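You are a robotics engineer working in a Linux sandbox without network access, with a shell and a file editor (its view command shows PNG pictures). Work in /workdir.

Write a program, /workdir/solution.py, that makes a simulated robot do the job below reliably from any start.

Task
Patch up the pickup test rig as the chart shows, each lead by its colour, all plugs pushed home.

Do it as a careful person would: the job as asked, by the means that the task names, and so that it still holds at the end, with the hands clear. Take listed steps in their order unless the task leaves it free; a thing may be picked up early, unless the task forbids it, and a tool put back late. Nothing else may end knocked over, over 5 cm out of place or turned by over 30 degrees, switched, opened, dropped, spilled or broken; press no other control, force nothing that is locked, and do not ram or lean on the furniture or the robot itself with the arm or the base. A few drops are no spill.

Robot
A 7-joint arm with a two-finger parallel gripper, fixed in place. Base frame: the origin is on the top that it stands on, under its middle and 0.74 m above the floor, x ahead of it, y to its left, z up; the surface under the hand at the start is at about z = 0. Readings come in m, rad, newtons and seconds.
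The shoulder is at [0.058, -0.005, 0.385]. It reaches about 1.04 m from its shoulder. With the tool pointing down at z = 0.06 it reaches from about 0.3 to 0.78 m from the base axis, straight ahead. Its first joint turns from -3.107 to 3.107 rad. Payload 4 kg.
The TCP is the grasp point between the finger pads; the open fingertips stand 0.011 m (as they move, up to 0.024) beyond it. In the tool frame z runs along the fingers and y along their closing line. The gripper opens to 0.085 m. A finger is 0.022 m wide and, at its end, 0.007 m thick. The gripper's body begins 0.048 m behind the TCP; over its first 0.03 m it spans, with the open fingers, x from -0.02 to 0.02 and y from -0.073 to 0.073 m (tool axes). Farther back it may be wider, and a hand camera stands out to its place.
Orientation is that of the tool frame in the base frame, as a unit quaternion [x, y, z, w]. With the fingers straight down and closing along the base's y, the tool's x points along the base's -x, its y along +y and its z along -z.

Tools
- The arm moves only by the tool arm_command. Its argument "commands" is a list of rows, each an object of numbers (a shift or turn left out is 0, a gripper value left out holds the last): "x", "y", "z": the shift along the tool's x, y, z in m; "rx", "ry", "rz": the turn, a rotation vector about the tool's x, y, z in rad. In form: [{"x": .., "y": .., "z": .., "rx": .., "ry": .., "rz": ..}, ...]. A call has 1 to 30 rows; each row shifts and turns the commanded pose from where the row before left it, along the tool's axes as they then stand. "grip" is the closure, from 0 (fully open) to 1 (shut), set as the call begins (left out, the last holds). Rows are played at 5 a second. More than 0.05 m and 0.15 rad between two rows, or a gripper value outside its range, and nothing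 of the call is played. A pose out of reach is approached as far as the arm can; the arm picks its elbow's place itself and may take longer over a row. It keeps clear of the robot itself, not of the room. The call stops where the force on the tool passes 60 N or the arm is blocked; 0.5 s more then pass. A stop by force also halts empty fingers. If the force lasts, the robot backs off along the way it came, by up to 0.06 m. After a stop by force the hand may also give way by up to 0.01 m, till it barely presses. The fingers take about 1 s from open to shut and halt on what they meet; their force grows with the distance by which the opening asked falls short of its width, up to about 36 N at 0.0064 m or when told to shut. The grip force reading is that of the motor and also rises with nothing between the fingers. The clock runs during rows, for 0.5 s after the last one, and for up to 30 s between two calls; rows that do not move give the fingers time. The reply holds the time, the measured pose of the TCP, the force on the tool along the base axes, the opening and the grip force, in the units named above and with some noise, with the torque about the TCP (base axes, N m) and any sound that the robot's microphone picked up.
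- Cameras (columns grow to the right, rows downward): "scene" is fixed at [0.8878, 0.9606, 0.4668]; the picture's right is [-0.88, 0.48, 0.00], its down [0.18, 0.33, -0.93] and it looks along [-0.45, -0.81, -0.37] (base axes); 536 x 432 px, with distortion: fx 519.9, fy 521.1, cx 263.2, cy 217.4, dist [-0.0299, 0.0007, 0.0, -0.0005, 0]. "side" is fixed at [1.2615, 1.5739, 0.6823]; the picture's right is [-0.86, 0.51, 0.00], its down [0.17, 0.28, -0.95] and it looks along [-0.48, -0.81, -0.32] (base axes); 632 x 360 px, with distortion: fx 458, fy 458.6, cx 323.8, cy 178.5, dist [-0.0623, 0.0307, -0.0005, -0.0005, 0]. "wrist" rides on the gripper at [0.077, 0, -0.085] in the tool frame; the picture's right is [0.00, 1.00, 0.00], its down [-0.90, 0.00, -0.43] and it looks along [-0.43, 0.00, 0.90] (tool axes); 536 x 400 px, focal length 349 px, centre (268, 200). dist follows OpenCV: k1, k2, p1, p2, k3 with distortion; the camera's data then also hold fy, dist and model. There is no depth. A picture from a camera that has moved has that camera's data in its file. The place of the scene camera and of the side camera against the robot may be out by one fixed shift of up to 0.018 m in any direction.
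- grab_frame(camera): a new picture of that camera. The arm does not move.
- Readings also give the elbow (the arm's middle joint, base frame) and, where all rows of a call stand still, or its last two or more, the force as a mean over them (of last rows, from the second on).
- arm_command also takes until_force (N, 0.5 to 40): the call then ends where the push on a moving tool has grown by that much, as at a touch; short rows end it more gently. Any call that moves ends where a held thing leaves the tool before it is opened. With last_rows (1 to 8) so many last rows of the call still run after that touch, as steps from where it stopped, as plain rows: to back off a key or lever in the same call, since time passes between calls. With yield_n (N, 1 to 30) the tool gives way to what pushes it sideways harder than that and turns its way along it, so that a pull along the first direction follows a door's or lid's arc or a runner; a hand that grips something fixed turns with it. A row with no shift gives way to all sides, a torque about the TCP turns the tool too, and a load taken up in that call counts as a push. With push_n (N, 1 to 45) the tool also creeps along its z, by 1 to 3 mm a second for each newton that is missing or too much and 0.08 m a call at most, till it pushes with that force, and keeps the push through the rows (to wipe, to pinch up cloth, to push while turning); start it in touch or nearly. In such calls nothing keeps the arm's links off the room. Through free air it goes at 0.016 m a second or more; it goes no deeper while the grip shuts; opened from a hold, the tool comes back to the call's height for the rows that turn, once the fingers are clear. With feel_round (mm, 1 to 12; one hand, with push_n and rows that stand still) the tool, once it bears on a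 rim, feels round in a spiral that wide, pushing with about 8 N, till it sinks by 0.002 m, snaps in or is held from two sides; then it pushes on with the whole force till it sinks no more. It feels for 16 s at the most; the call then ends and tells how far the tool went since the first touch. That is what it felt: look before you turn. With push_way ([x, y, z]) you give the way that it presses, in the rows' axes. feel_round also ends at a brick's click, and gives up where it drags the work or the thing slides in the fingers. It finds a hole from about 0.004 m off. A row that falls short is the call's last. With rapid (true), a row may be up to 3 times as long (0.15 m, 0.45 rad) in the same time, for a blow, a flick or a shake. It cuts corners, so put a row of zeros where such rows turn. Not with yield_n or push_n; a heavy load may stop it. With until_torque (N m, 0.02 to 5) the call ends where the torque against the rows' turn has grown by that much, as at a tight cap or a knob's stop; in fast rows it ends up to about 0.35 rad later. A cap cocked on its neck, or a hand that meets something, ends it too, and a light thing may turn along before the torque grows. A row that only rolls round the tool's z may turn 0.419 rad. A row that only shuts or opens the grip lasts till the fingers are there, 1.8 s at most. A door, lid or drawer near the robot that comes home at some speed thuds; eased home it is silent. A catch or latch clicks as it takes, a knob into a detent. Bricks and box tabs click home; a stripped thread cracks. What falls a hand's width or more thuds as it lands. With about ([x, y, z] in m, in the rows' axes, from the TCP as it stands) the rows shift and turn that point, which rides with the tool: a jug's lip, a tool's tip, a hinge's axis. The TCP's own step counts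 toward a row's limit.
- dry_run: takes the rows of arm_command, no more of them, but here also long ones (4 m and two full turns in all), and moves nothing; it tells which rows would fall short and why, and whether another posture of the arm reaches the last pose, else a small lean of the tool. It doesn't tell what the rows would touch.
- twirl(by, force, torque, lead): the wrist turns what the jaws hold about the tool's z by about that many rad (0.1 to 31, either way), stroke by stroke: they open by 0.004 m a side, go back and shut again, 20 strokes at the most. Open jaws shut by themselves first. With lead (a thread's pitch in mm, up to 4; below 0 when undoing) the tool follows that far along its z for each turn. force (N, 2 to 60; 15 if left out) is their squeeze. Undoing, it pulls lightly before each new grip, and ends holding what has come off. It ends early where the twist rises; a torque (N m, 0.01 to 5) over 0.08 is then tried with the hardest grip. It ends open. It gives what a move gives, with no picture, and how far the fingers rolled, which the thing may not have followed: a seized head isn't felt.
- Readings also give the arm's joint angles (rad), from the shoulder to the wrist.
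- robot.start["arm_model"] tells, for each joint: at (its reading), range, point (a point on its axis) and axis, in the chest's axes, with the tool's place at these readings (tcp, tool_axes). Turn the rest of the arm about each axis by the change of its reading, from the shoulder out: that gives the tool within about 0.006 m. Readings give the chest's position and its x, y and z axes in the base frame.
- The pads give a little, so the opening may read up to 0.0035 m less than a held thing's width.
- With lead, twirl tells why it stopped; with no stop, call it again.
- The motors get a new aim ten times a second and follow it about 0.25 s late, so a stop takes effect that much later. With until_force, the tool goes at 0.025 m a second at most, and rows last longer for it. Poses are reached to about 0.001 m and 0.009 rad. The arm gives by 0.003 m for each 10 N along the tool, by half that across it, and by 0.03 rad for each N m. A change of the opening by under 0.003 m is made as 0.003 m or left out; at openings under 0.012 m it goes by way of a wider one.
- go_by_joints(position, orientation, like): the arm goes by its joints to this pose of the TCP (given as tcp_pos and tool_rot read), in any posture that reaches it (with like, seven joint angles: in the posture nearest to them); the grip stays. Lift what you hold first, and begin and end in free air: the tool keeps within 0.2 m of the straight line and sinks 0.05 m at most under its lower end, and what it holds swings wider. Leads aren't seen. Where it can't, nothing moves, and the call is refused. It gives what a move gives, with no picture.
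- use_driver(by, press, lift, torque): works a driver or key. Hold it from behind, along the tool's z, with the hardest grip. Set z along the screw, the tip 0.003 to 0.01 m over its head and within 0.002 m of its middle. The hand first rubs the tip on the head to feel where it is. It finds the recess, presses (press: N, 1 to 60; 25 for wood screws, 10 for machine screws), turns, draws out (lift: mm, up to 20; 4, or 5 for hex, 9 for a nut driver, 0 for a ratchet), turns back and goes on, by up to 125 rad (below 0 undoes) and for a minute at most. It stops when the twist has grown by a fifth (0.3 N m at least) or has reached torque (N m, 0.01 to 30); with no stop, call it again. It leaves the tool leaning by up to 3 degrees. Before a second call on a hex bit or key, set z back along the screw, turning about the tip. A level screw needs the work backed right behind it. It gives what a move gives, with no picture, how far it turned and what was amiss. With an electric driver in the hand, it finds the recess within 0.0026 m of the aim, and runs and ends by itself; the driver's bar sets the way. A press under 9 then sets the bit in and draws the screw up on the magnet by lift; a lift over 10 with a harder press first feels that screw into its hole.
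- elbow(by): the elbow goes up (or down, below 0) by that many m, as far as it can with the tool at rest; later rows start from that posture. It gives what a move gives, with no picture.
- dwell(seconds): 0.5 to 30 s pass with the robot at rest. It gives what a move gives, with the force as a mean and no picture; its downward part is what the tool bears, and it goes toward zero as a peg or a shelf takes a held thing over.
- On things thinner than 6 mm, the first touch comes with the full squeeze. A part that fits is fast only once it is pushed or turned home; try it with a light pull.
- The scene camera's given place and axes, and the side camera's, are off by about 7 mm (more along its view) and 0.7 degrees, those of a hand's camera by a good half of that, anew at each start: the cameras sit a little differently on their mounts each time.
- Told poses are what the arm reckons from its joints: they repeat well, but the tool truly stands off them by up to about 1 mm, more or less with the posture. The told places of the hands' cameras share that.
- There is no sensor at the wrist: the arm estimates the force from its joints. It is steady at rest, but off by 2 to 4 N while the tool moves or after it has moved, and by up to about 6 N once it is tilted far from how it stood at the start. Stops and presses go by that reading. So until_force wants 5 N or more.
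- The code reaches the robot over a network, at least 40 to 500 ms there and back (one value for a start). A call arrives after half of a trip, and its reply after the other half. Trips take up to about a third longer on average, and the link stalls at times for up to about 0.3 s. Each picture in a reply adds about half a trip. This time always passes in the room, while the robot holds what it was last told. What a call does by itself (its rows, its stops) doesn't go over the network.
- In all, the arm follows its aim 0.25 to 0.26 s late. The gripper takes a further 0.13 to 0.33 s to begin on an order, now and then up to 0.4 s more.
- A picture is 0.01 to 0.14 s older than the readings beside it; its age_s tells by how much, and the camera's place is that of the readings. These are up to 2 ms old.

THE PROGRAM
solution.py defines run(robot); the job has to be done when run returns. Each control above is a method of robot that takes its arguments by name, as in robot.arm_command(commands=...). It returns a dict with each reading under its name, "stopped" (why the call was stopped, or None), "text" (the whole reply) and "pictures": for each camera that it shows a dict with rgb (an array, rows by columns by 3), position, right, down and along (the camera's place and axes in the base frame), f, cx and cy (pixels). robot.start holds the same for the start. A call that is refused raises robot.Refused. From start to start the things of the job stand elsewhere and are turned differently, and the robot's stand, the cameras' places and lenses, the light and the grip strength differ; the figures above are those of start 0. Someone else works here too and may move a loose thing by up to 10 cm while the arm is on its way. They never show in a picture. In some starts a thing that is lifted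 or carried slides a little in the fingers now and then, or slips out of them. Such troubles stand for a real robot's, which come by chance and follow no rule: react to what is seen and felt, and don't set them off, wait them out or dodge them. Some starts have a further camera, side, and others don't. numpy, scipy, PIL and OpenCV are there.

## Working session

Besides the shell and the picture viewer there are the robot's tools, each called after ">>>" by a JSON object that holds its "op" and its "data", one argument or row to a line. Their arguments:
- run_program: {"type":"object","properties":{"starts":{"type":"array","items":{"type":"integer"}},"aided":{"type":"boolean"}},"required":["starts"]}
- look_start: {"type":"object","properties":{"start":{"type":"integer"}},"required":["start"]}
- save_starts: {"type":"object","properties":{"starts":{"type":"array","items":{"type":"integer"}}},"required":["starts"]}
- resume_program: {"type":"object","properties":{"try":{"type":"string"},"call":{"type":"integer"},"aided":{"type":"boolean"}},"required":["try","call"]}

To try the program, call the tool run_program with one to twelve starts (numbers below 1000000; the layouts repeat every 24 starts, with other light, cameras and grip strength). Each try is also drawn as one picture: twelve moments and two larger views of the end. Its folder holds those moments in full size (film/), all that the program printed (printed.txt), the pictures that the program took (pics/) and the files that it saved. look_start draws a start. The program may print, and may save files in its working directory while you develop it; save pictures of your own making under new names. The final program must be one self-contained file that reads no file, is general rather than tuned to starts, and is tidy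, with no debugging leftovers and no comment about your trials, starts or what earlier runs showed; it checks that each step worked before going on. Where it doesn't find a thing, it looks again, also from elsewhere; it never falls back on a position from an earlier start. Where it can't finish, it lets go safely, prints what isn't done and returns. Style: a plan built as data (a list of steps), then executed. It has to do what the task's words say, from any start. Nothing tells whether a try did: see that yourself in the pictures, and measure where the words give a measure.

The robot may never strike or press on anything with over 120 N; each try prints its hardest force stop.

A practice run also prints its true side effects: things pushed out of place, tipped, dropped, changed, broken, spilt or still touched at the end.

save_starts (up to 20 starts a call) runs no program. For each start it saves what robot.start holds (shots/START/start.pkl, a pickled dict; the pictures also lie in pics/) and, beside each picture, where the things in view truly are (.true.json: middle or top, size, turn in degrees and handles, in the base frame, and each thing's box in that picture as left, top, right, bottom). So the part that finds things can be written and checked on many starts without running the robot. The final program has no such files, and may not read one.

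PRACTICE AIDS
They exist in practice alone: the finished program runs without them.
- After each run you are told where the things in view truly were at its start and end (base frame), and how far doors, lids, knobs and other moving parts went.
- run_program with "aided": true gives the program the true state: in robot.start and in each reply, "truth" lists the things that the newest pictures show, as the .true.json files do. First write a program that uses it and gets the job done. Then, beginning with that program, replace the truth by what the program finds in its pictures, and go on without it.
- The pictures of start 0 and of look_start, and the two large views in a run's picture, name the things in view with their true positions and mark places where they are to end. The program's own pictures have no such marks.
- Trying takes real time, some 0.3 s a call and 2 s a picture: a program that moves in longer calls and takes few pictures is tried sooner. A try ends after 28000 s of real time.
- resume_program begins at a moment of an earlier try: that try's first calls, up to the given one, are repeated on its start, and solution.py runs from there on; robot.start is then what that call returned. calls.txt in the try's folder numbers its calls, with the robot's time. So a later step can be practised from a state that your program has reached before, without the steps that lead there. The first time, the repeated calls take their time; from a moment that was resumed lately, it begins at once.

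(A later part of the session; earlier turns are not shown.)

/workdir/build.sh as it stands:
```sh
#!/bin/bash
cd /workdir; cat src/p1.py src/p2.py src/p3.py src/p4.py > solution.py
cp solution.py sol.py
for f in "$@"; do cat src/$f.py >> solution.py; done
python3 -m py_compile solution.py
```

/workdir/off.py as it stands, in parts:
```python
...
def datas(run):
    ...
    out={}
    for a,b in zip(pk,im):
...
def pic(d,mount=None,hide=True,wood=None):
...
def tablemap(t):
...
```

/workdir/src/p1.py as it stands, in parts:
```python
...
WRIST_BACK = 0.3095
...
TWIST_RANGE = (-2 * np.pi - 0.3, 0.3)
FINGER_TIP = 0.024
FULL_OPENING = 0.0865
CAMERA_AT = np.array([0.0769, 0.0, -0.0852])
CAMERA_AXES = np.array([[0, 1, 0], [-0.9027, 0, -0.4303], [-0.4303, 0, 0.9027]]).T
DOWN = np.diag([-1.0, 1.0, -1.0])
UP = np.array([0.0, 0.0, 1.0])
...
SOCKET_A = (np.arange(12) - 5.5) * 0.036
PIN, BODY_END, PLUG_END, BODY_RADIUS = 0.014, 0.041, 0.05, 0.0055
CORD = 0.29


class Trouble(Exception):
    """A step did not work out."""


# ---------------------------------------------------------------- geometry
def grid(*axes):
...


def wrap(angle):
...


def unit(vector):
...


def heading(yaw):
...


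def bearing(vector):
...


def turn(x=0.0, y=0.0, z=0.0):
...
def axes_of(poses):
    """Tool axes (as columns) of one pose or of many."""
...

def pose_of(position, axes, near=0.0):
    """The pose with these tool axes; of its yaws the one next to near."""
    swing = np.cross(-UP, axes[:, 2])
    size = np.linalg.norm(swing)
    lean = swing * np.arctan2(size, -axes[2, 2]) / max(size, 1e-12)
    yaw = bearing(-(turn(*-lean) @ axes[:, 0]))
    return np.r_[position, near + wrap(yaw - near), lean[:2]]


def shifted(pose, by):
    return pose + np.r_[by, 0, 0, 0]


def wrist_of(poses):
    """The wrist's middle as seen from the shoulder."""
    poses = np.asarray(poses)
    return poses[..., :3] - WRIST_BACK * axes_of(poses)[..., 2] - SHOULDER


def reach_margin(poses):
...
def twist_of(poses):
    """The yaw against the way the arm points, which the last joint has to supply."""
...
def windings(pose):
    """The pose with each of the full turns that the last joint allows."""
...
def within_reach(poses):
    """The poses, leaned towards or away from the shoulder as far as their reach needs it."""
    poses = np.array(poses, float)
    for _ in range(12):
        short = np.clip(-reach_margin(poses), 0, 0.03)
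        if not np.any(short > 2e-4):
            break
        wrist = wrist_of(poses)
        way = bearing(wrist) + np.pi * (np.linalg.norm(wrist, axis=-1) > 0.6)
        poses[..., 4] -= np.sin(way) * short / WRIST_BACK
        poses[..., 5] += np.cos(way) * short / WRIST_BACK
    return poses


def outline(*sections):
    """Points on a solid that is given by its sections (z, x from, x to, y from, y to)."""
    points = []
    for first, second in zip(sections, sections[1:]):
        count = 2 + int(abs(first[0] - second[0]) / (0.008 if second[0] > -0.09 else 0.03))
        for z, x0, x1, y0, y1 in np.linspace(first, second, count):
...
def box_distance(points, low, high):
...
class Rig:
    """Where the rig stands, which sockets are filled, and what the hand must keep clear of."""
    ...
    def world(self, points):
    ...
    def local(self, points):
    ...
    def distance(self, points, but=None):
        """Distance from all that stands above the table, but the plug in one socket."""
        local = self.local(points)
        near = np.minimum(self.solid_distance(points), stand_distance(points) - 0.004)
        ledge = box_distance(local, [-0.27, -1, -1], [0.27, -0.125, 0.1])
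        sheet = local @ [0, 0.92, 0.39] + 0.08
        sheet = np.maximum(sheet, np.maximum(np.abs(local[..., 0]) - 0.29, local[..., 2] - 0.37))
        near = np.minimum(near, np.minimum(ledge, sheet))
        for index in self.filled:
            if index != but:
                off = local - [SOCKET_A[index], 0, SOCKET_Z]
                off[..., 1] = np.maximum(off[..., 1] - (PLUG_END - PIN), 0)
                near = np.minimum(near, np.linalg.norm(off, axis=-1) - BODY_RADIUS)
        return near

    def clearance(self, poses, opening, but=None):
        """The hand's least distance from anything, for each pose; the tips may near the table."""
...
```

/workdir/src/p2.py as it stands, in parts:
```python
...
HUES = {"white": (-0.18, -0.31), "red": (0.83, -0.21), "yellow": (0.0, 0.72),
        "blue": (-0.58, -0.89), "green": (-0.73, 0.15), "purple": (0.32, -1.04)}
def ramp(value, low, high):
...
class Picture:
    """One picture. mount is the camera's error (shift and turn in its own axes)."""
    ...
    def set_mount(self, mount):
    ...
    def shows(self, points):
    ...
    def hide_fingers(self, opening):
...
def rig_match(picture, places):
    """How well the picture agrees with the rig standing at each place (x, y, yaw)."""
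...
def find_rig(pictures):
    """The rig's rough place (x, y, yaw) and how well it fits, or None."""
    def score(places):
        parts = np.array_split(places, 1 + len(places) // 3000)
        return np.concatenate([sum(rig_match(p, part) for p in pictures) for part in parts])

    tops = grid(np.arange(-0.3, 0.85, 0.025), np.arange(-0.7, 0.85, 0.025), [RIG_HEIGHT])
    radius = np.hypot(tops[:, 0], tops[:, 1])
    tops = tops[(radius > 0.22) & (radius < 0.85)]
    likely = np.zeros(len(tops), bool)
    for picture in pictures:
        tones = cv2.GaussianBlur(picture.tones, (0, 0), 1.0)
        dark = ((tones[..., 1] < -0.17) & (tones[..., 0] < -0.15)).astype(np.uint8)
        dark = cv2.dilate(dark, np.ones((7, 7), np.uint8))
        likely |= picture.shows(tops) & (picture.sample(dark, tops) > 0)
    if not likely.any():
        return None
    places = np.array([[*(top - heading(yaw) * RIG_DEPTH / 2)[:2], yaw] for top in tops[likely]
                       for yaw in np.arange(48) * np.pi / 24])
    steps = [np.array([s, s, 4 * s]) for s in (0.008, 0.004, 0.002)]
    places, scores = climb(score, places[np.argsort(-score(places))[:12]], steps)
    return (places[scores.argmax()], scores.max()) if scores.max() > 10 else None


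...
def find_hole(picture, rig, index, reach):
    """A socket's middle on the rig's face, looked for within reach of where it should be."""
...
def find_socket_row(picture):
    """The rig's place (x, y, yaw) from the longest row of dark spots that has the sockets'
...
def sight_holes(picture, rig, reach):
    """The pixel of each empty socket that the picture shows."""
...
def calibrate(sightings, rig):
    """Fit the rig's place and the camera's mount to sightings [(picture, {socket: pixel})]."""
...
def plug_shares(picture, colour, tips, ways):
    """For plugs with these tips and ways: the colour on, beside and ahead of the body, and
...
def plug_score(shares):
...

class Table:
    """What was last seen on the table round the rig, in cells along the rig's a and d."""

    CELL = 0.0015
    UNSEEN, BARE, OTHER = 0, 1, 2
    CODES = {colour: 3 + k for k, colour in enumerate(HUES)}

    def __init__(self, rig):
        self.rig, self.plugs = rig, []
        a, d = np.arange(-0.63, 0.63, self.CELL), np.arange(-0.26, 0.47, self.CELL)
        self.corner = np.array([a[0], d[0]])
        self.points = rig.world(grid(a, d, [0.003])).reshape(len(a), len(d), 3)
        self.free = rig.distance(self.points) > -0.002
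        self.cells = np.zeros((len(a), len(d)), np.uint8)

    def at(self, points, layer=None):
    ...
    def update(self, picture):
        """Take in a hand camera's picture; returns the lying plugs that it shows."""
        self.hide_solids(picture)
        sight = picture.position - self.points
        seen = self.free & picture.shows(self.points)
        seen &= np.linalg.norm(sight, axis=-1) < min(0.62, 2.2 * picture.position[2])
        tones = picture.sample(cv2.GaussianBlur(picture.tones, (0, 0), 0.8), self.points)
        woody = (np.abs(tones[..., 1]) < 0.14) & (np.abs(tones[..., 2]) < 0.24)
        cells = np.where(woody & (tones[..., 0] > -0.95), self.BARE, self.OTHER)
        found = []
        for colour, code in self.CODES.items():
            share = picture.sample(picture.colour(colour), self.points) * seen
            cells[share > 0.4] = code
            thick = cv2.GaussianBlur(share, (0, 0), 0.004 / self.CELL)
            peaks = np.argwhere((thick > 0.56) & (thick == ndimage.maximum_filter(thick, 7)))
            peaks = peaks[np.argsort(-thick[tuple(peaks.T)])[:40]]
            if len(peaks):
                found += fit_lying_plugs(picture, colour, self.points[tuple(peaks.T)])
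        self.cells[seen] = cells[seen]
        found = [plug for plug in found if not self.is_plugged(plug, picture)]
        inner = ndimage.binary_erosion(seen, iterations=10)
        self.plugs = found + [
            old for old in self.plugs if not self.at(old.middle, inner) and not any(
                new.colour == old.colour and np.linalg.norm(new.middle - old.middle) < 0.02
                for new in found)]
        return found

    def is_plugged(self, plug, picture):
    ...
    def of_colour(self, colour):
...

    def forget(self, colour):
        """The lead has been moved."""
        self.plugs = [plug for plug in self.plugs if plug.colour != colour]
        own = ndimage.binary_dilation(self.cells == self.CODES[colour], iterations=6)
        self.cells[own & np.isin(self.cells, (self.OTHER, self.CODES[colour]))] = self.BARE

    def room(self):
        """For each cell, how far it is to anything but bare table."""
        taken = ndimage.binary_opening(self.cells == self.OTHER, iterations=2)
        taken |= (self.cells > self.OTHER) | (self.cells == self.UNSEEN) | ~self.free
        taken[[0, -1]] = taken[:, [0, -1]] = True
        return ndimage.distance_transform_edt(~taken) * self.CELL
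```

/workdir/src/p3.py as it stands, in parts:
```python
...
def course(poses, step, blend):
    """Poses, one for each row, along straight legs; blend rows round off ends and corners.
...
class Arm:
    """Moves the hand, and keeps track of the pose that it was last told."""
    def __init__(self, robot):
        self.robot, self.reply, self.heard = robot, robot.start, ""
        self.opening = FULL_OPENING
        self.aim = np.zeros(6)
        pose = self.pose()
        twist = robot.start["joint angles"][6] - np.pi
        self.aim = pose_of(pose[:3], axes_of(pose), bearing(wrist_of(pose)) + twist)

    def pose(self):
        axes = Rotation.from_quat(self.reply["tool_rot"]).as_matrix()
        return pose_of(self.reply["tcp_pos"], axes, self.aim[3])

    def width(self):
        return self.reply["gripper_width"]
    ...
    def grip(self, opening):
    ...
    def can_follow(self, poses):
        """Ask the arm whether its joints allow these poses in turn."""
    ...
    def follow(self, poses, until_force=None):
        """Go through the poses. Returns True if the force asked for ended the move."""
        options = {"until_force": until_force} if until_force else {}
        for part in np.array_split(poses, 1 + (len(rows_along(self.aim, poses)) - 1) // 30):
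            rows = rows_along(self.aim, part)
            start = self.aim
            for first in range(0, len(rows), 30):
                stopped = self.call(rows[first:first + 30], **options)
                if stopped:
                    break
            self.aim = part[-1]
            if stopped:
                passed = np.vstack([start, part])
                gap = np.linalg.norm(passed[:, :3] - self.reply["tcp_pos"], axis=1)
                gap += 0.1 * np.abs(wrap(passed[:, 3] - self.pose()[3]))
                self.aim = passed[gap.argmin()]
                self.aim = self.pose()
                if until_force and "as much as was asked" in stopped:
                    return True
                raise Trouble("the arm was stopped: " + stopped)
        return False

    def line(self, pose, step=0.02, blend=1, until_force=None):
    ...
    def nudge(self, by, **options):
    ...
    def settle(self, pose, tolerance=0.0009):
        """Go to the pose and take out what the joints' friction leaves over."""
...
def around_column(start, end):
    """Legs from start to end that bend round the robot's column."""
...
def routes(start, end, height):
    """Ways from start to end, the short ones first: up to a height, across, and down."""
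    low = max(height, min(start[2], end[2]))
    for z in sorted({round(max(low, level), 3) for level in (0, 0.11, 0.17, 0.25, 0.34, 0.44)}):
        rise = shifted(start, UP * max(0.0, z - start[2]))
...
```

View /workdir/tmp/m.png

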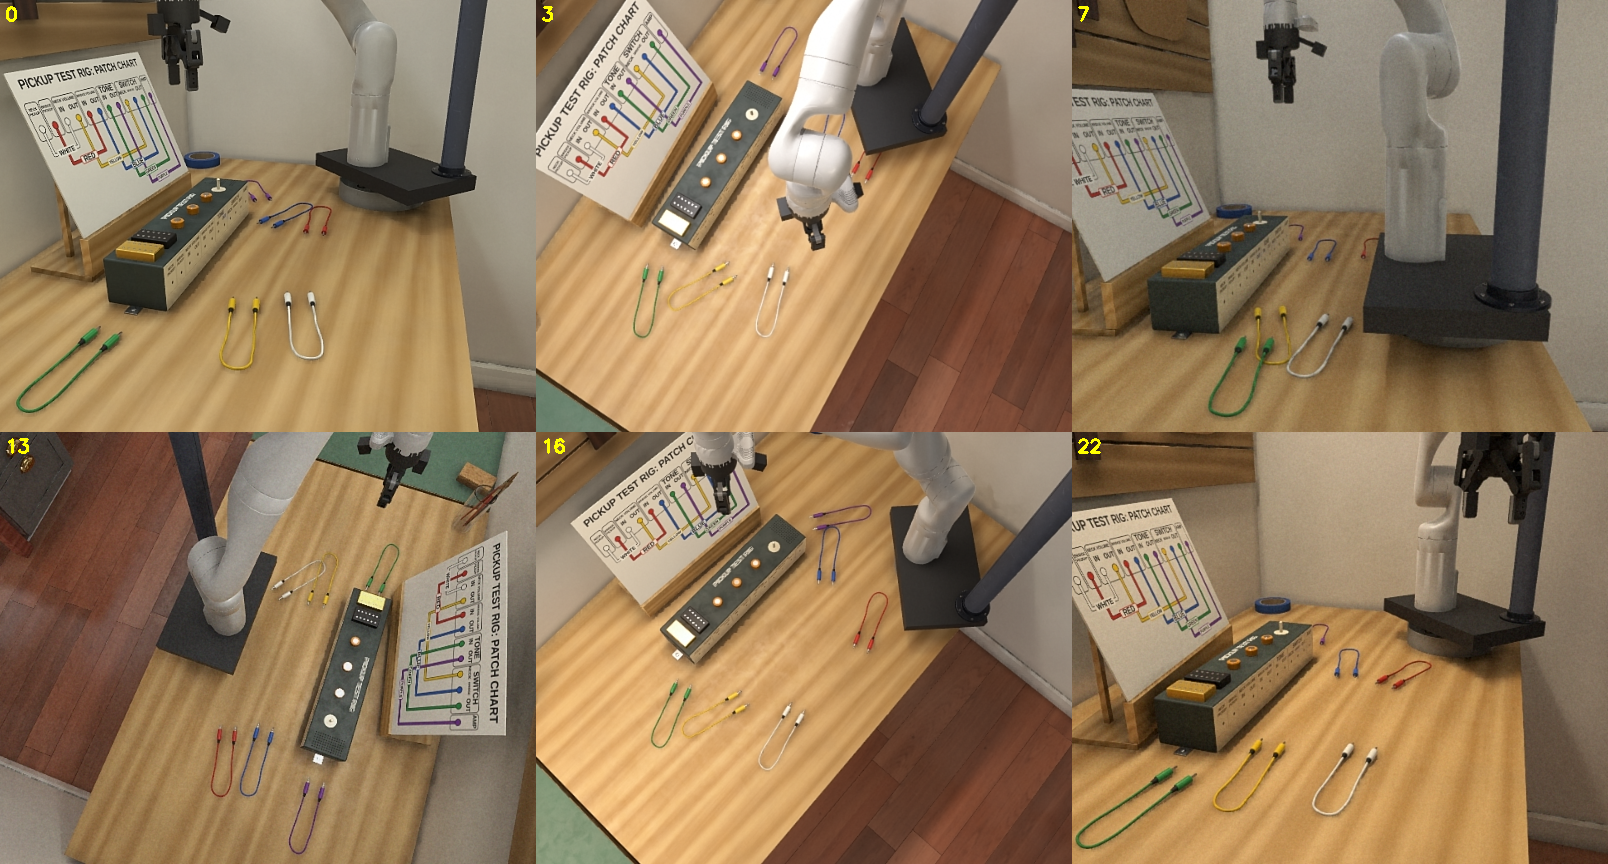

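```bash
cd /workdir && python3 - <<'E'
s=open('src/p1.py').read()
s=s.replace('''def pose_of(position, axes, near=0.0):''','''def hand_axes(yaw, tilt=0.0, roll=0.0):
    """Tool axes over a level plug: tilted towards its pin, and rolled about it."""
    return turn(z=yaw) @ turn(x=roll) @ turn(y=-tilt) @ DOWN


def pose_of(position, axes, near=0.0):''')
s=s.replace('''def wrist_of(poses):''','''def drawn_back(pose, distance):
    """The pose moved back along the fingers."""
    return shifted(pose, -distance * axes_of(pose)[:, 2])


def wrist_of(poses):''')
s=s.replace('''        poses[..., 5] += np.cos(way) * short / WRIST_BACK
    return poses''','''        poses[..., 5] += np.cos(way) * short / WRIST_BACK
    return poses


def within_twist(poses):
    """The poses, turned as little as the last joint's range needs it."""
    poses = np.array(poses, float)
    poses[..., 3] += np.clip(twist_of(poses), *TWIST_RANGE) - twist_of(poses)
    return poses''')
s=s.replace('''        near = np.minimum(near, np.minimum(ledge, sheet))
''','''        back = np.minimum(box_distance(local, [-1, -1, -1], [1, -0.17, 0.3]), 0.68 - local[..., 0])
        near = np.min([near, ledge, sheet, back], 0)
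''')
open('src/p1.py','w').write(s)

s=open('src/p2.py').read()
s=s.replace('''    def room(self):''','''    def covered(self, colour):
        """At how many crossings another lead lies over this one."""
        def near(name):
            return ndimage.binary_dilation(self.cells == self.CODES[name], iterations=3)

        count, own = 0, near(colour)
        for other in set(HUES) - {colour}:
            labels, crossings = ndimage.label(own & near(other))
            for middle in ndimage.center_of_mass(labels > 0, labels, range(1, crossings + 1)):
                a, d = np.rint(middle).astype(int)
                core = self.cells[a - 1:a + 2, d - 1:d + 2]
                count += (core == self.CODES[other]).sum() > (core == self.CODES[colour]).sum()
        return count

    def room(self):''')
s=s.replace('''class Table:''','''def seat_of(picture, rig, socket, colour):
    """How far the plug in a socket stands out from home; None if there is no such plug."""
    outs = np.arange(-0.004, 0.0121, 0.0005)
    tips = np.array([rig.socket(socket, out - PIN) for out in outs])
    shares = plug_shares(picture, colour, tips, np.tile(heading(rig.yaw), (len(outs), 1)))
    scores = ndimage.uniform_filter1d(plug_score(shares), 5, mode="nearest")
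    return outs[scores.argmax()] if scores.max() > 0.7 else None


class Table:''')
open('src/p2.py','w').write(s)

s=open('src/p3.py').read()
s=s.replace('''            self.aim = part[-1]
            if stopped:
                passed = np.vstack([start, part])
                gap = np.linalg.norm(passed[:, :3] - self.reply["tcp_pos"], axis=1)
                gap += 0.1 * np.abs(wrap(passed[:, 3] - self.pose()[3]))
                self.aim = passed[gap.argmin()]
                self.aim = self.pose()
''','''            self.aim = part[-1]
            if stopped:
                passed = np.vstack([start, part])
                gap = np.linalg.norm(passed[:, :3] - self.reply["tcp_pos"], axis=1)
                gap += 0.1 * np.abs(wrap(passed[:, 3] - self.pose()[3]))
                self.aim = self.pose(near=passed[gap.argmin(), 3])
''')
s=s.replace('''        self.aim = np.zeros(6)
        pose = self.pose()
        twist = robot.start["joint angles"][6] - np.pi
        self.aim = pose_of(pose[:3], axes_of(pose), bearing(wrist_of(pose)) + twist)

    def pose(self):
        axes = Rotation.from_quat(self.reply["tool_rot"]).as_matrix()
        return pose_of(self.reply["tcp_pos"], axes, self.aim[3])
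''','''        twist = robot.start["joint angles"][6] - np.pi
        self.aim = self.pose(near=bearing(wrist_of(self.pose(near=0.0))) + twist)

    def pose(self, near=None):
        """The measured pose, with its yaw next to near or to the aim's."""
        axes = Rotation.from_quat(self.reply["tool_rot"]).as_matrix()
        return pose_of(self.reply["tcp_pos"], axes, self.aim[3] if near is None else near)
''')
s=s.replace("(0, 0.11, 0.17, 0.25, 0.34, 0.44)","(0, 0.12, 0.17, 0.25, 0.34, 0.44)")
s+='''

# ---------------------------------------------------------------- planning

def best_view(rig, points, height, start):
    """Hand poses with the camera at this height, first those that show most of the points."""
    cameras = rig.world(grid(np.arange(-0.55, 0.56, 0.1), np.arange(-0.04, 0.5, 0.08), [height]))
    points = points[::1 + len(points) // 300]
    cameras = cameras[np.linalg.norm(cameras[:, None] - points, axis=-1).min(1) < 1.1 * height]
    shares = np.array([0.03, 0.06, 0.08, 0.1, 0.16, 0.22])[:, None, None, None] / height
    open_sight = rig.distance(points + shares * (cameras[:, None] - points)).min(0) > 0
    open_sight &= np.linalg.norm(cameras[:, None] - points, axis=-1) < 1.35 * height
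    poses, scores = [], []
    for yaw, tilt in grid(np.arange(16) * np.pi / 8 + rig.yaw, [-0.3, 0.0, 0.25]):
        axes = hand_axes(yaw, tilt)
        tried = np.tile(pose_of(np.zeros(3), axes), (len(cameras), 1))
        tried[:, :3] = cameras - axes @ CAMERA_AT
        seen = (points - cameras[:, None]) @ (axes @ CAMERA_AXES)
        right, down = seen[..., 0] / seen[..., 2], seen[..., 1] / seen[..., 2]
        shown = (open_sight & (np.abs(right) < 0.68) & (down > -0.48) & (down < 0.1)).mean(1)
        for k in np.flatnonzero((reach_margin(tried) > 0.005) & (shown > 0)):
            for pose in windings(tried[k]):
                effort = 0.03 * abs(pose[3] - start[3]) + 0.1 * np.linalg.norm((pose - start)[:3])
                poses.append(pose)
                scores.append(shown[k] * (1 - effort))
    poses = [poses[k] for k in np.argsort(scores)[::-1][:60]]
    return [pose for pose in poses if rig.clearance(pose, FULL_OPENING)[0] > 0.02]


class Grasp:
    """A way to hold a lying plug, with the fingertips down on the table. The pads' middle is
    back from the pin's tip; a flipped hand has its camera on the side of the pin."""

    def __init__(self, plug, tilt, roll, back, opening, flipped=False):
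        self.plug, self.tilt, self.opening = plug, tilt, opening
        axes = hand_axes(bearing(plug.way) + np.pi * flipped, tilt, roll)
        held = plug.tip - back * plug.way
        self.corners = grid([-0.011, 0.011], np.array([-1, 1]) * (opening / 2 + 0.007), [FINGER_TIP])
        depth = (held[2] + (self.corners @ axes[2]).min()) / axes[2, 2]
        self.pose = pose_of(held - depth * axes[:, 2], axes)
        self.note_hold(self.pose)
        body = self.tip - np.outer(np.arange(PIN, BODY_END, 0.001), self.way)
        self.hold = (np.clip(FINGER_TIP - body[:, 2], 0, 0.005) / 0.11
                     * ramp(-np.abs(body[:, 0]), -0.0115, -0.0105)).sum()
        self.cost = 1.5 * (1 - self.hold) + 0.5 * abs(roll) + 0.3 * abs(tilt) + 0.3 * (opening < 0.02)

    def note_hold(self, pose):
        """Keep the plug's tip and way in the axes of the tool at this pose."""
        axes = axes_of(pose)
        self.tip, self.way = (self.plug.tip - pose[:3]) @ axes, self.plug.way @ axes


def insertions(rig, tip, tilt, socket):
    """(cost, pose) with the held pin's tip at the socket's mouth, the best first."""
    way = heading(rig.yaw)
    rolls = np.array([0, -0.1, 0.1, -0.2, 0.2, -0.3, 0.3, -0.42, 0.42])
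    axes = [hand_axes(rig.yaw, tilt, roll) for roll in rolls]
    poses = np.array([pose_of(rig.socket(socket) - a @ tip, a) for a in axes])
    home = shifted(poses, PIN * way)
    reach = np.minimum(reach_margin(home), reach_margin(shifted(poses, -STAND_OFF * way)))
    clear = rig.clearance(home, RELEASE, but=socket)
    costs = np.abs(rolls) + 0.6 * ramp(-reach, -0.015, 0) + 0.8 * ramp(-clear, -0.007, -0.002)
    return [(costs[k], poses[k]) for k in np.argsort(costs) if reach[k] > 0 and clear[k] > 0.002]


def clutter(table, grasp):
    """What lies where the fingers come down, as a cost."""
    axes, plug = axes_of(grasp.pose), grasp.plug
    aside = np.linspace(0.0095, grasp.opening / 2 + 0.008, 6)
    prints = grid(np.linspace(-0.012, 0.012, 9), np.r_[aside, -aside], [FINGER_TIP])
    prints = prints @ axes.T + grasp.pose[:3]
    cost = 4 * np.mean(table.at(prints) > table.OTHER)
    for other in table.plugs:
        if other is not plug and np.linalg.norm(other.middle - plug.middle) < 0.07:
            spine = other.tip - np.outer(np.linspace(0.004, PLUG_END, 12), other.way)
            gap = np.linalg.norm((prints[:, None] - spine)[..., :2], axis=-1).min()
            cost += 1.5 * ramp(-gap, -BODY_RADIUS - 0.002, -BODY_RADIUS + 0.002)
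    return cost


def best_grasp(table, plug, sockets):
    """The best grasp after which the plug can go into one of the sockets, or None.
    With no sockets, any grasp will do that lifts the plug."""
    rig, grasps = table.rig, []
    tilts = (0.09, 0.0, 0.17, 0.26, 0.35, 0.44, 0.52, -0.09, -0.17, -0.26, -0.35, -0.44, -0.52)
    for tilt, back in itertools.product(tilts, (0.028, 0.031, 0.034, 0.037)):
        tried = [Grasp(plug, tilt, roll, back, opening, flipped)
                 for roll in (0.0, -0.08, 0.08, -0.16, 0.16) for opening in OPENINGS
                 for flipped in ((False,) if sockets else (False, True))]
        reach = reach_margin([grasp.pose for grasp in tried])
        for grasp, margin in zip(tried, reach):
            if margin > 0 and grasp.hold > 0.15:
                grasp.cost += 0.5 * ramp(-margin, -0.015, 0) + clutter(table, grasp)
                grasps.append(grasp)
    best = None
    for grasp in sorted(grasps, key=lambda grasp: grasp.cost):
        if best and grasp.cost >= best.cost:
            break
        clear = rig.clearance([grasp.pose, hover_of(grasp.pose)], grasp.opening).min()
        if clear > 0.004:
            costs = [cost for socket in sockets
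                     for cost, _ in insertions(rig, grasp.tip, grasp.tilt, socket)]
            grasp.cost += min(costs, default=np.inf if sockets else 0.0)
            grasp.cost += 0.5 * ramp(-clear, -0.012, -0.004)
            if grasp.cost < (best.cost if best else np.inf):
                best = grasp
    return best


def hover_of(pose):
    return within_reach(drawn_back(pose, HOVER))


def approach_of(rig, insertion):
    return within_reach(shifted(drawn_back(insertion, 0.05), -0.025 * heading(rig.yaw)))


def swing_cost(rig, sockets, grasp_pose, insertion):
    """For the second plug's way from the table to its socket: 0 if the lead ends as a plain
    bow, more if it gets a loop. The poses count their full turns."""
    first, second = sockets
    chord = bearing(grasp_pose[:3] - rig.socket(first, PLUG_END))
    swing = insertion[3] - grasp_pose[3]
    bend = wrap(chord - rig.yaw - np.pi) + wrap(grasp_pose[3] - chord) + swing
    return abs(bend - np.pi * np.sign(second - first)) / (2 * np.pi) + 0.05 * abs(swing)


def landings(table, sockets):
    """(cost, socket, way): where the free plug can be laid when the held one goes into that
    socket. The way leads from the socket to the free plug."""
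    rig, room, found = table.rig, table.room(), []
    waiting = [code for colour, code in table.CODES.items() if colour not in rig.filled.values()]
    for pair, angle in itertools.product((sockets, sockets[::-1]), np.arange(-1.5, 1.51, 0.1)):
        yaw = rig.yaw + np.pi + angle
        track = rig.socket(pair[0], PLUG_END) * [1, 1, 0] + np.outer(
            np.linspace(0, TOUCH_DOWN, 80), heading(yaw))
        spot = track[0] + LAID * heading(yaw)
        poses = [np.r_[spot[:2], 0.025, yaw + off, 0, 0] for off in (-0.7, 0.0, 0.7)]
        ends = windings(np.r_[rig.socket(pair[1], 0.03), rig.yaw, 0, 0])
        swings = [min(swing_cost(rig, pair, start, end) for start in windings(pose) for end in ends)
                  for pose in poses]
        solid = rig.distance(track[-20:] + 0.08 * UP).min()
        cost = (3 * ramp(-reach_margin(poses[1]), -0.04, 0.04) + 3 * ramp(-solid, -0.13, -0.03)
                + 2 * ramp(-table.at(track[-20:], room).min(), -0.07, 0)
                + 0.4 * np.isin(table.at(track), waiting).any() + 0.2 * angle ** 2 + np.mean(swings))
        if solid > 0.03:
            found.append((cost, pair[0], heading(yaw)))
    return sorted(found, key=lambda landing: landing[0])


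def laying_legs(landing, end):
    """From above the landing spot down to the end, in an arc that keeps the lead stretched."""
    span = (end[:3] - landing) * [1, 1, 0]
    legs = [np.r_[landing + 0.04 * heading(end[3]) + HANG * UP, end[3], 0, 0]]
    last = np.arctan2(end[2], np.linalg.norm(span))
    for share in np.linspace(0, 1, 6)[:-1]:
        angle = np.pi / 2 + share * (last - np.pi / 2)
        radius = STRETCHED + share * (np.hypot(end[2], np.linalg.norm(span)) - STRETCHED)
        place = landing + radius * (np.cos(angle) * unit(span) + np.sin(angle) * UP)
        legs.append(np.r_[place + 0.04 * (1 - share) * heading(end[3]), end[3], share * end[4:]])
    return list(within_twist(within_reach(legs))) + [end]
'''
open('src/p3.py','w').write(s)
s=open('src/p1.py').read()
s=s.replace('''CORD = 0.29
''','''CORD = 0.29

# The handling.
OPENINGS, RELEASE = (0.026, 0.018), 0.02
HOVER, STAND_OFF = 0.06, 0.009
HANG, STRETCHED, TOUCH_DOWN, LAID = 0.4, 0.335, 0.33, 0.28
''')
s=s.replace("    return pose + np.r_[by, 0, 0, 0]","    return pose + np.r_[by, 0, 0, 0]")
open('src/p1.py','w').write(s)
E
cat > src/p4.py <<'E'


# ---------------------------------------------------------------- the job

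class Job:
    def __init__(self, robot):
        self.robot, self.arm = robot, Arm(robot)
        self.mount, self.wood = np.zeros(6), None
        self.rig = self.table = self.wiring = self.held = None
        self.failures = []

    # Looking and getting about.

    def picture(self):
        data = self.robot.grab_frame(camera="wrist")["pictures"]["wrist"]
        picture = Picture(data, self.mount, self.wood)
        self.wood = picture.wood
        return picture

    def view(self):
        picture = self.picture()
        picture.hide_fingers(self.arm.width())
        return picture

    def move(self, legs, step=0.045, blend=3, margin=0.012, allowed=None):
        """Follow the legs if the way is clear and the joints can; tells whether it did."""
        arm = self.arm
        opening = max(arm.opening, arm.width())
        need = min(margin, *(self.rig.clearance([legs[0], legs[-1]], opening) - 0.002))
        poses = within_reach(course(legs, step, blend))
        if (self.rig.clearance(poses, opening).min() < need or (allowed and not allowed(poses))
                or not arm.can_follow(poses)):
            return False
        arm.follow(poses)
        return True

    def travel(self, goals, height=0.085, **manner):
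        """Go through free air to the first of the goals that can be reached."""
        for goal in goals:
            for legs in routes(self.arm.aim, goal, min(height, max(self.arm.aim[2], goal[2]))
                               if height < 0.1 else height):
                if self.move(legs, **manner):
                    return goal
        raise Trouble("no clear way there")

    def nearest(self, pose):
        """The pose in each of its windings, the one with the least turning first."""
        return sorted(windings(pose), key=lambda other: abs(other[3] - self.arm.aim[3]))

    def stand_at(self, a, d, z, yaw=0.0, tilt=0.0, **manner):
        pose = pose_of(self.rig.world([a, d, z]), hand_axes(self.rig.yaw + yaw, tilt))
        self.travel(self.nearest(within_reach(pose)), **manner)

    def scan(self, points, height, enough, views=4):
        """Look at these points of the table, view by view, until enough() or all are seen."""
        for _ in range(views):
            goals = best_view(self.rig, points, height, self.arm.aim)[:6] if len(points) else []
            if not goals:
                break
            self.travel(goals, height=0.12)
            picture = self.view()
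            self.table.update(picture)
            if enough():
                return True
            points = points[~self.table.at(points, self.table.fresh)]
        return False

    def table_points(self, middle=None, radius=np.inf):
        points = self.rig.world(grid(np.arange(-0.56, 0.57, 0.02), np.arange(-0.12, 0.41, 0.02), [0]))
        points = points[self.rig.distance(points + 0.005 * UP) > 0.01]
        if middle is None:
            return points
        return points[np.linalg.norm((points - middle)[:, :2], axis=1) < radius]

    # The rig and the chart.

    def locate_rig(self):
        arm = self.arm
        pictures = [Picture(data) for data in self.robot.start["pictures"].values()]
        arm.line(within_reach(shifted(arm.aim, UP * max(0.01, 0.41 - arm.aim[2]))), 0.04, 2)
        searches = [np.r_[0.42 * heading(way)[:2], 0.41, way - np.pi, 0, 0]
                    for way in (0.0, 0.9, 1.8, -0.9, -1.8)]
        row = None
        for attempt in range(12):
            guess = row if row is not None else find_rig(pictures)
            if guess is None or (row is None and attempt % 2):
                arm.follow(within_reach(course(around_column(arm.aim, searches[0]), 0.04, 3)))
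                searches.append(searches.pop(0))
            else:
                self.rig = Rig(*guess)
                self.stand_at(0, 0.13, 0.41, height=0.41)
            pictures.append(self.view())
            row, count = find_socket_row(pictures[-1])
            if count == len(SOCKET_A) and rig_match(pictures[-1], row[None])[0] > 8:
                self.rig = Rig(*row)
                return self.measure_rig(pictures[-1])
        raise Trouble("the rig was not found")

    def measure_rig(self, overview):
        """Find the rig's exact place, and the camera's on the hand, from near the sockets."""
        rig, pictures = self.rig, [overview]
        sightings = [(overview, sight_holes(overview, rig, 0.003))]
        for a, d, z, yaw in ((-0.12, 0.06, 0.11, -0.6), (0.0, 0.06, 0.2, 0.0), (0.12, 0.06, 0.11, 0.6)):
            self.stand_at(a, d, z, yaw, height=0.2)
            pictures.append(self.view())
            holes = sight_holes(pictures[-1], rig, 0.012 if len(sightings) == 1 else 0.006)
            if len(holes) > 1:
                sightings.append((pictures[-1], holes))
                self.mount, misfit = calibrate(sightings, rig)
        if len(sightings) < 3 or misfit > 2:
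            raise Trouble("the sockets could not be measured")
        self.table = Table(rig)
        for picture in pictures:
            picture.set_mount(self.mount)
            self.table.update(picture)

    def read_chart(self):
        for a, d, z, tilt in ((0, -0.02, 0.4, 0.6), (0, 0.04, 0.42, 0.6), (0.05, 0.0, 0.44, 0.5),
                              (-0.05, 0.02, 0.38, 0.75)):
            self.stand_at(a, d, z, tilt=tilt)
            self.wiring = read_chart(self.view(), self.rig)
            if self.wiring:
                return
        raise Trouble("the chart could not be read")

    def survey(self):
        def unseen(points):
            return points[self.table.at(points) == Table.UNSEEN]

        points = self.table_points()
        self.scan(unseen(points), 0.47, lambda: len(unseen(points)) < 0.06 * len(points), views=5)

    # Taking a plug.

    def open_sockets(self, colour):
        return [socket for socket in self.wiring[colour] if socket not in self.rig.filled]

    def grasps(self, colour, sockets):
        """The best grasp of each known plug of the lead, the best first."""
        grasps = filter(None, (best_grasp(self.table, plug, sockets)
                               for plug in self.table.of_colour(colour)))
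        return sorted(grasps, key=lambda grasp: grasp.cost + sum(
            np.linalg.norm(grasp.plug.middle - spot) < 0.015 for spot in self.failures))

    def difficulty(self, colour):
        grasps = self.grasps(colour, self.open_sockets(colour))
        return (grasps[0].cost if grasps else 5.0) + 0.7 * self.table.covered(colour)

    def search(self, colour, spot):
        """Look for the lead's loose plugs, first round the spot and then everywhere."""
        def found():
            return len(self.table.of_colour(colour)) > 0

        if spot is not None and self.scan(self.table_points(spot, 0.13), 0.36, found, views=2):
            return
        if not (self.scan(self.table_points(), 0.47, found, views=5)
                or self.scan(self.table_points(), 0.3, found, views=9)):
            raise Trouble(f"no loose {colour} plug was found")

    def close_in(self, colour, sockets, spot=None):
        """Hover over a plug of the lead until a fresh picture confirms the grasp; returns it,
        or None if the plugs lie so that there is no such grasp."""
        for _ in range(6):
            if not self.table.of_colour(colour):
                self.search(colour, spot)
            grasps = self.grasps(colour, sockets)
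            if not grasps:
                return None
            grasp, spot = grasps[0], grasps[0].plug.middle
            hovers = self.hovers(grasp, sockets)
            off = hovers[0] - self.arm.aim
            if (grasp.plug in self.table.latest and np.linalg.norm(off[:3]) < 0.025
                    and np.linalg.norm(off[3:]) < 0.35):
                grasp.pose[3] += 2 * np.pi * np.round((hovers[0][3] - grasp.pose[3]) / (2 * np.pi))
                return grasp
            self.arm.opening = OPENINGS[0]
            self.travel(hovers, height=0.11)
            self.table.update(self.view())
        raise Trouble(f"the {colour} plug was not seen from close by")

    def hovers(self, grasp, sockets):
        """The windings of the pose above a grasp; for a second plug, those that leave no loop."""
        hovers = self.nearest(hover_of(grasp.pose))
        pair = self.wiring[grasp.plug.colour]
        if len(sockets) == 1:
            pair = pair[::-1] if pair[0] == sockets[0] else pair
            ends = windings(insertions(self.rig, grasp.tip, grasp.tilt, sockets[0])[0][1])
            hovers.sort(key=lambda hover: round(min(
                swing_cost(self.rig, pair, hover, end) for end in ends)))
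        return hovers

    def take(self, grasp):
        """Set the fingertips down on the table on both sides of the plug, and grip it."""
        arm = self.arm
        self.failures.append(grasp.plug.middle)
        arm.opening = grasp.opening
        arm.follow(within_reach(course(
            [arm.aim, drawn_back(grasp.pose, 0.03), drawn_back(grasp.pose, 0.014)], 0.012, 2)))
        arm.settle(drawn_back(grasp.pose, 0.014))
        down = axes_of(grasp.pose)[:, 2]
        for _ in range(2):
            arm.follow(course([arm.aim, drawn_back(grasp.pose, 0.003), drawn_back(grasp.pose, -0.004)],
                              np.array([0.004, 0.001]), 1), until_force=7)
            gap = (grasp.pose[:3] - arm.pose()[:3]) @ down
            if gap < 0.0025:
                break
        if gap > 0.0055:
            raise Trouble("something lies in the fingers' way")
        arm.grip(0.0)
        self.held = grasp
        grasp.note_hold(shifted(arm.pose(), down * np.clip(gap, -0.001, 0.001) * (gap < 0.0025)))
        self.check_hold()
        self.failures.pop()
        self.table.forget(grasp.plug.colour, whole=len(self.open_sockets(grasp.plug.colour)) == 2)
        self.picture()
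        arm.follow(within_reach(course([arm.aim, hover_of(grasp.pose)], 0.012, 2)))
        self.check_hold()

    def check_hold(self):
        if abs(self.arm.width() - 2 * BODY_RADIUS) > 0.0017:
            raise Trouble("the plug is not in the fingers as it should be")

    # Carrying.

    def hang(self):
        """Lift the held plug until the lead hangs free."""
        arm, rig = self.arm, self.rig
        spots = self.table_points()
        tops = np.c_[spots + HANG * UP, np.tile([arm.aim[3], 0, 0], (len(spots), 1))]
        costs = (np.linalg.norm((spots - arm.aim[:3])[:, :2], axis=1)
                 + 0.2 * ramp(-rig.distance(spots + 0.08 * UP), -0.09, 0)
                 + 0.2 * ramp(-reach_margin(tops), 0, 0.15))
        for top in within_twist(within_reach(tops[np.argsort(costs)[:40:4]])):
            if self.move([arm.aim, top], step=0.025):
                return self.check_hold()
        raise Trouble("the lead cannot be lifted here")

    def lay(self, options):
        """Lay the hanging plug down on the way to an end pose. Options are (landing spot, end,
        tag); returns the tag of the one that was used."""
        arm, rig = self.arm, self.rig
        ring = 0.08 * np.array([heading(yaw) for yaw in np.arange(8) * np.pi / 4])
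        for landing, end, tag in options:
            legs = laying_legs(landing, end)
            if rig.clearance(within_reach(course(legs, 0.03, 3)), 0.011).min() < 0.008:
                continue
            below = np.array(around_column(arm.aim, legs[0]))[:, :3] - (STRETCHED + 0.01) * UP
            height = HANG + 0.09 * (rig.distance(below[:, None] + ring).min() < 0)
            for across in routes(arm.aim, legs[0], height):
                if self.move(across + legs[1:], step=0.03, blend=6, margin=0.008):
                    self.check_hold()
                    return tag
                break
        raise Trouble("there is no place to lay the lead")

    def lay_towards_socket(self):
        """Bring the held plug near one of its sockets with the free plug laid in the open."""
        grasp, rig = self.held, self.rig
        options = []
        ways_in = {socket: insertions(rig, grasp.tip, grasp.tilt, socket)
                   for socket in self.wiring[grasp.plug.colour]}
        for cost, socket, way in landings(self.table, self.wiring[grasp.plug.colour]):
            foot = rig.socket(socket, PLUG_END) * [1, 1, 0]
            for extra, insertion in ways_in[socket][:2]:
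                for end in self.nearest(insertion):
                    tag = (socket, end, foot + LAID * way)
                    options.append((cost + extra, foot + TOUCH_DOWN * way, approach_of(rig, end), tag))
        options.sort(key=lambda option: option[0])
        return self.lay(option[1:] for option in options[:40])

    def swing_to_socket(self, socket):
        """Bring the second plug near its socket without pulling on the first."""
        grasp, rig, arm = self.held, self.rig, self.arm
        first, = set(self.wiring[grasp.plug.colour]) - {socket}

        def span(poses):
            boots = poses[..., :3] + axes_of(poses) @ (grasp.tip - PLUG_END * grasp.way)
            return np.linalg.norm(boots - rig.socket(first, PLUG_END - PIN), axis=-1)

        limit = max(CORD - 0.04, span(arm.aim) + 0.004)
        ends = [(cost + 2 * swing_cost(rig, (first, socket), arm.aim, end), end)
                for cost, insertion in insertions(rig, grasp.tip, grasp.tilt, socket)[:3]
                for end in windings(insertion)]
        for _, end in sorted(ends, key=lambda option: option[0]):
            for legs in routes(arm.aim, approach_of(rig, end), 0.09):
                if self.move(legs, step=0.025, margin=0.008,
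                             allowed=lambda poses: span(poses).max() < limit):
                    self.check_hold()
                    return end
        raise Trouble("there is no way to the socket")

    # Plugging in.

    def depth(self, socket):
        """How far the held pin's tip is past the rig's face."""
        pose = self.arm.pose()
        return -self.rig.local(pose[:3] + axes_of(pose) @ self.held.tip)[1]

    def insert(self, socket, pose):
        arm, rig, grasp = self.arm, self.rig, self.held
        way, side = heading(rig.yaw), rig.axes[0]
        ready = shifted(pose, -STAND_OFF * way)
        arm.follow(within_reach(course([arm.aim, shifted(ready, -0.004 * way), ready], 0.012, 2)))
        arm.settle(ready)
        self.check_hold()
        hole = find_hole(self.picture(), rig, socket, 0.003)
        if hole is not None:
            ready = shifted(ready, side * ((hole - rig.socket(socket)) @ side))
        for rise in (0.0, 0.0025, -0.0025, 0.005, -0.005):
            arm.settle(shifted(ready, rise * UP), tolerance=0.0005)
            arm.heard = ""
            arm.nudge((STAND_OFF + 0.022) * way, step=0.0015, until_force=9)
            if "snap" in arm.heard or self.depth(socket) > 0.004:
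                break
            self.picture()
            self.check_hold()
            arm.nudge(-0.007 * way)
        else:
            raise Trouble("the pin does not find its socket")
        if "snap" not in arm.heard:
            arm.nudge(0.024 * way, step=0.0015, until_force=18)
        self.picture()
        self.let_go()
        rig.filled[socket] = grasp.plug.colour
        out = seat_of(self.picture(), rig, socket, grasp.plug.colour)
        if out is None:
            del rig.filled[socket]
            raise Trouble("the plug did not stay in its socket")

    def let_go(self):
        arm = self.arm
        arm.line(arm.pose())
        arm.grip(RELEASE)
        self.held = None
        arm.follow(within_reach(course([arm.aim, drawn_back(arm.aim, HOVER)], 0.015, 2)))

    # The steps for a lead.

    def patch(self, colour):
        spot = None
        if len(self.open_sockets(colour)) == 2:
            grasp = self.close_in(colour, self.open_sockets(colour))
            if grasp is None:
                raise Trouble("no grasp")
            self.take(grasp)
            self.hang()
            socket, pose, spot = self.lay_towards_socket()
            self.insert(socket, pose)
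        socket, = self.open_sockets(colour)
        grasp = self.close_in(colour, [socket], spot)
        if grasp is None:
            raise Trouble("no grasp")
        self.take(grasp)
        self.insert(socket, self.swing_to_socket(socket))

    def recover(self):
        self.let_go()


def run(robot):
    job = Job(robot)
    job.locate_rig()
    job.read_chart()
    job.survey()
    waiting = list(job.wiring)
    while waiting:
        colour = min(waiting, key=job.difficulty)
        waiting.remove(colour)
        try:
            job.patch(colour)
        except Trouble as trouble:
            print(colour, trouble)
            job.recover()
    job.stand_at(0, 0.1, 0.3)
    job.view()
E
python3 - <<'E'
s=open('/workdir/src/p2.py').read()
s=s.replace('''        self.rig, self.plugs = rig, []
''','''        self.rig, self.plugs, self.latest, self.fresh = rig, [], [], None
''')
s=s.replace('''        inner = ndimage.binary_erosion(seen, iterations=10)
        self.plugs = found + [
            old for old in self.plugs if not self.at(old.middle, inner) and not any(''','''        self.latest, self.fresh = found, ndimage.binary_erosion(seen | ~self.free, iterations=8)
        self.plugs = found + [
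            old for old in self.plugs if not self.at(old.middle, self.fresh) and not any(''')
s=s.replace('''        """Take in a hand camera's picture; returns the lying plugs that it shows."""''','''        """Take in a hand camera's picture. latest are the plugs in it, fresh the cells."""''')
s=s.replace('''                for new in found)]
        return found
''','''                for new in found)]
''')
s=s.replace('''    def forget(self, colour):
        """The lead has been moved."""
        self.plugs = [plug for plug in self.plugs if plug.colour != colour]
''','''    def forget(self, colour, whole=True):
        """The lead has been moved."""
        self.plugs = [plug for plug in self.plugs if plug.colour != colour]
''')
s=s.replace("    return (places[scores.argmax()], scores.max()) if scores.max() > 10 else None","    return places[scores.argmax()] if scores.max() > 10 else None")
s=s.replace('''"""The rig's rough place (x, y, yaw) and how well it fits, or None."""''','''"""The rig's rough place (x, y, yaw), or None."""''')
s=s.replace("def forget(self, colour, whole=True):","def forget(self, colour):")
open('/workdir/src/p2.py','w').write(s)
s=open('/workdir/src/p4.py').read()
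s=s.replace("self.table.forget(grasp.plug.colour, whole=len(self.open_sockets(grasp.plug.colour)) == 2)","self.table.forget(grasp.plug.colour)")
open('/workdir/src/p4.py','w').write(s)
E
cat > src/dev.py <<'E'


# ================================================================ development aids
import pickle, time as _time, os as _os, traceback as _tb, sys as _sys
_log = open("log.txt", "w"); _T0 = _time.time(); _N = [0]; _J = [None]; _D = [0]
np.set_printoptions(precision=4, suppress=True, linewidth=200)
def log(*a): print(*a, file=_log, flush=True)
def _loc(p):
    j = _J[0]
    return np.round(j.rig.local(p) if j.rig is not None else p, 4).tolist()
class Spy:
    def __init__(s, r): s.r = r; s.start = r.start; s.Refused = r.Refused; s.n = 0
    def __getattr__(s, name):
        def f(**k):
            s.n += 1
            r = getattr(s.r, name)(**k)
            if name == "grab_frame":
                d = dict(r["pictures"][k["camera"]]); d.pop("rgb"); j = _J[0]
                d["width"] = j.arm.width(); d["mount"] = j.mount; d["truth"] = r.get("truth"); d["wood"] = j.wood
                d["rig"] = None if j.rig is None else (j.rig.origin[0], j.rig.origin[1], j.rig.yaw, dict(j.rig.filled))
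                d["held"] = None if j.held is None else (j.held.plug.colour, j.held.tip.copy(), j.held.way.copy())
                fr = _sys._getframe(); names = []
                while fr: names.append(fr.f_code.co_name); fr = fr.f_back
                d["by"] = [n for n in names if hasattr(Job, n) and n not in ("picture", "view")][:2]
                pickle.dump(d, open("p%03d.pkl" % s.n, "wb")); log("    #%d picture" % s.n, d["by"])
            elif name == "dry_run":
                if r.get("would fall short"): log("    #%d dry:" % s.n, r["would fall short"][:200])
            else:
                log("    #%d t=%.0f n=%d adz=%s F=%s w=%.4f q=%s %s %s" % (s.n, r["t"], len(k.get("commands", [])), _loc(r["tcp_pos"]), r["contact_force"], r["gripper_width"], np.round(r["joint angles"], 1).tolist(), (r["stopped"] or "")[:110], r.get("heard", "")))
            return r
        return f
_init = Job.__init__
def _init2(self, robot): _J[0] = self; _init(self, Spy(robot))
Job.__init__ = _init2
def _fmt(x):
    if isinstance(x, Grasp): return "G(%s at %s yaw %.2f tilt %.2f lean %s op %.3f hold %.2f cost %.2f tip %s)" % (x.plug.colour, _loc(x.plug.middle), wrap(bearing(x.plug.way) - _J[0].rig.yaw), x.tilt, np.round(x.pose[4:], 2), x.opening, x.hold, x.cost, np.round(x.tip, 4))
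    if isinstance(x, np.ndarray): return str(np.round(x, 4).tolist()) if x.size < 8 else "arr"
    if isinstance(x, (tuple, list)): return "(" + ", ".join(map(_fmt, x[:6])) + ")"
    if isinstance(x, (float, np.floating)): return "%.4f" % x
    if isinstance(x, (Picture, Rig, Table)) or callable(x): return "_"
    return str(x)[:140]
def _wrap(owner, name, enter=True):
    f = getattr(owner, name, None) if owner else globals().get(name)
    if f is None: return
    def g(*a, **k):
        args = _fmt(a[1:] if owner else a)
        if enter: log(" " * _D[0] + ">", name, args)
        _D[0] += 1
        try: r = f(*a, **k)
        except Trouble as t: _D[0] -= 1; log(" " * _D[0] + "!", name, t); raise
        except Exception: log(_tb.format_exc()); raise
        _D[0] -= 1
        if r is not None or not enter: log(" " * _D[0] + "=", name, "" if enter else args, _fmt(r))
        return r
    setattr(owner, name, g) if owner else globals().__setitem__(name, g)
for _n in "locate_rig measure_rig read_chart survey patch close_in search take hang lay_towards_socket swing_to_socket insert let_go recover relocate unplug seat put_down check_all clear_hand".split(): _wrap(Job, _n)
for _n in "difficulty depth".split(): _wrap(Job, _n, False)
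for _n in "find_rig find_socket_row calibrate seat_of read_chart body_ends".split(): _wrap(None, _n, False)
E
./build.sh dev && python3 - <<'E'
from off import *
import time
D=datas('runs/009_start12'); r=S.Rig(*S.find_socket_row(pic(D[3]))[0]); T=S.Table(r)
for k in (3,9,18): T.update(pic(D[k],D[18]['mount']))
print(S.rig_match(pic(D[3]),np.array([[*r.origin[:2],r.yaw]])))
for g in T.plugs:
    t=time.time(); G=S.best_grasp(T,g,[3,8]); print(g.colour,r.local(g.middle),G and (G.tilt,G.pose[4:],G.opening,round(G.hold,2),round(G.cost,2),G.tip),T.covered(g.colour),round(time.time()-t,2))
t=time.time(); print(S.landings(T,[3,8])[:3],time.time()-t)
pts=r.world(S.grid(np.arange(-0.56,0.57,0.02),np.arange(-0.12,0.41,0.02),[0]))
t=time.time(); v=S.best_view(r,pts,0.47,np.array([.4,0,.3,0,0,0])); print(len(v),v[0],time.time()-t)
cv2.imwrite('tmp/m.png',tablemap(T))
E
```

```text
[19.2669]
red [0.1869 0.2419 0.0055] (0.0, array([ 0., -0.]), 0.026, np.float64(0.84), np.float64(0.37), array([-0.034 , -0.    ,  0.0185])) 1 0.29
red [0.1669 0.2075 0.0055] (0.0, array([ 0., -0.]), 0.026, np.float64(0.84), np.float64(0.37), array([-0.034 ,  0.    ,  0.0185])) 1 0.29
blue [0.1706 0.0645 0.0055] (0.0, array([-0.0796,  0.008 ]), 0.026, np.float64(0.66), np.float64(0.96), array([-0.034 ,  0.    ,  0.0201])) 0 0.41
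blue [0.1739 0.024  0.0055] None 0 0.41
purple [0.2475 0.1235 0.0055] (-0.09, array([-0.1631,  0.0839]), 0.026, np.float64(0.23), np.float64(2.0), array([-0.0369,  0.    ,  0.0193])) 3 1.41
purple [0.245  0.0834 0.0055] None 3 1.09
green [-0.2335  0.0551  0.0055] (0.0, array([ 0., -0.]), 0.026, np.float64(0.84), np.float64(0.37), array([-0.034 , -0.    ,  0.0185])) 1 0.26
green [-0.2076  0.086   0.0055] (0.0, array([ 0., -0.]), 0.026, np.float64(0.84), np.float64(0.71), array([-0.034 ,  0.    ,  0.0185])) 1 0.26
white [-0.1219  0.083   0.0055] (0.0, array([ 0., -0.]), 0.026, np.float64(0.84), np.float64(0.37), array([-0.034 ,  0.    ,  0.0185])) 8 0.27
white [-0.1369  0.0464  0.0055] (0.09, array([-0.1823,  0.0195]), 0.026, np.float64(0.15), np.float64(1.84), array([-0.0369,  0.    ,  0.026 ])) 8 0.63
yellow [-0.2018  0.1802  0.0055] (0.0, array([ 0., -0.]), 0.026, np.float64(0.84), np.float64(0.37), array([-0.034 ,  0.    ,  0.0185])) 7 0.25
yellow [-0.1875  0.1379  0.0055] (0.09, array([0.0403, 0.0805]), 0.026, np.float64(0.87), np.float64(0.62), array([-0.0309, -0.    ,  0.0223])) 7 0.34
[(np.float64(0.49617803029788166), 3, array([-0.6424,  0.7663,  0.    ])), (np.float64(1.302202958535435), 8, array([0.7848, 0.6198, 0.    ])), (np.float64(1.3758208021524096), 3, array([-0.5627,  0.8266,  0.    ]))] 0.06305885314941406
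60 [ 0.4885  0.309   0.3848 -1.5731  0.      0.    ] 0.42128562927246094
```

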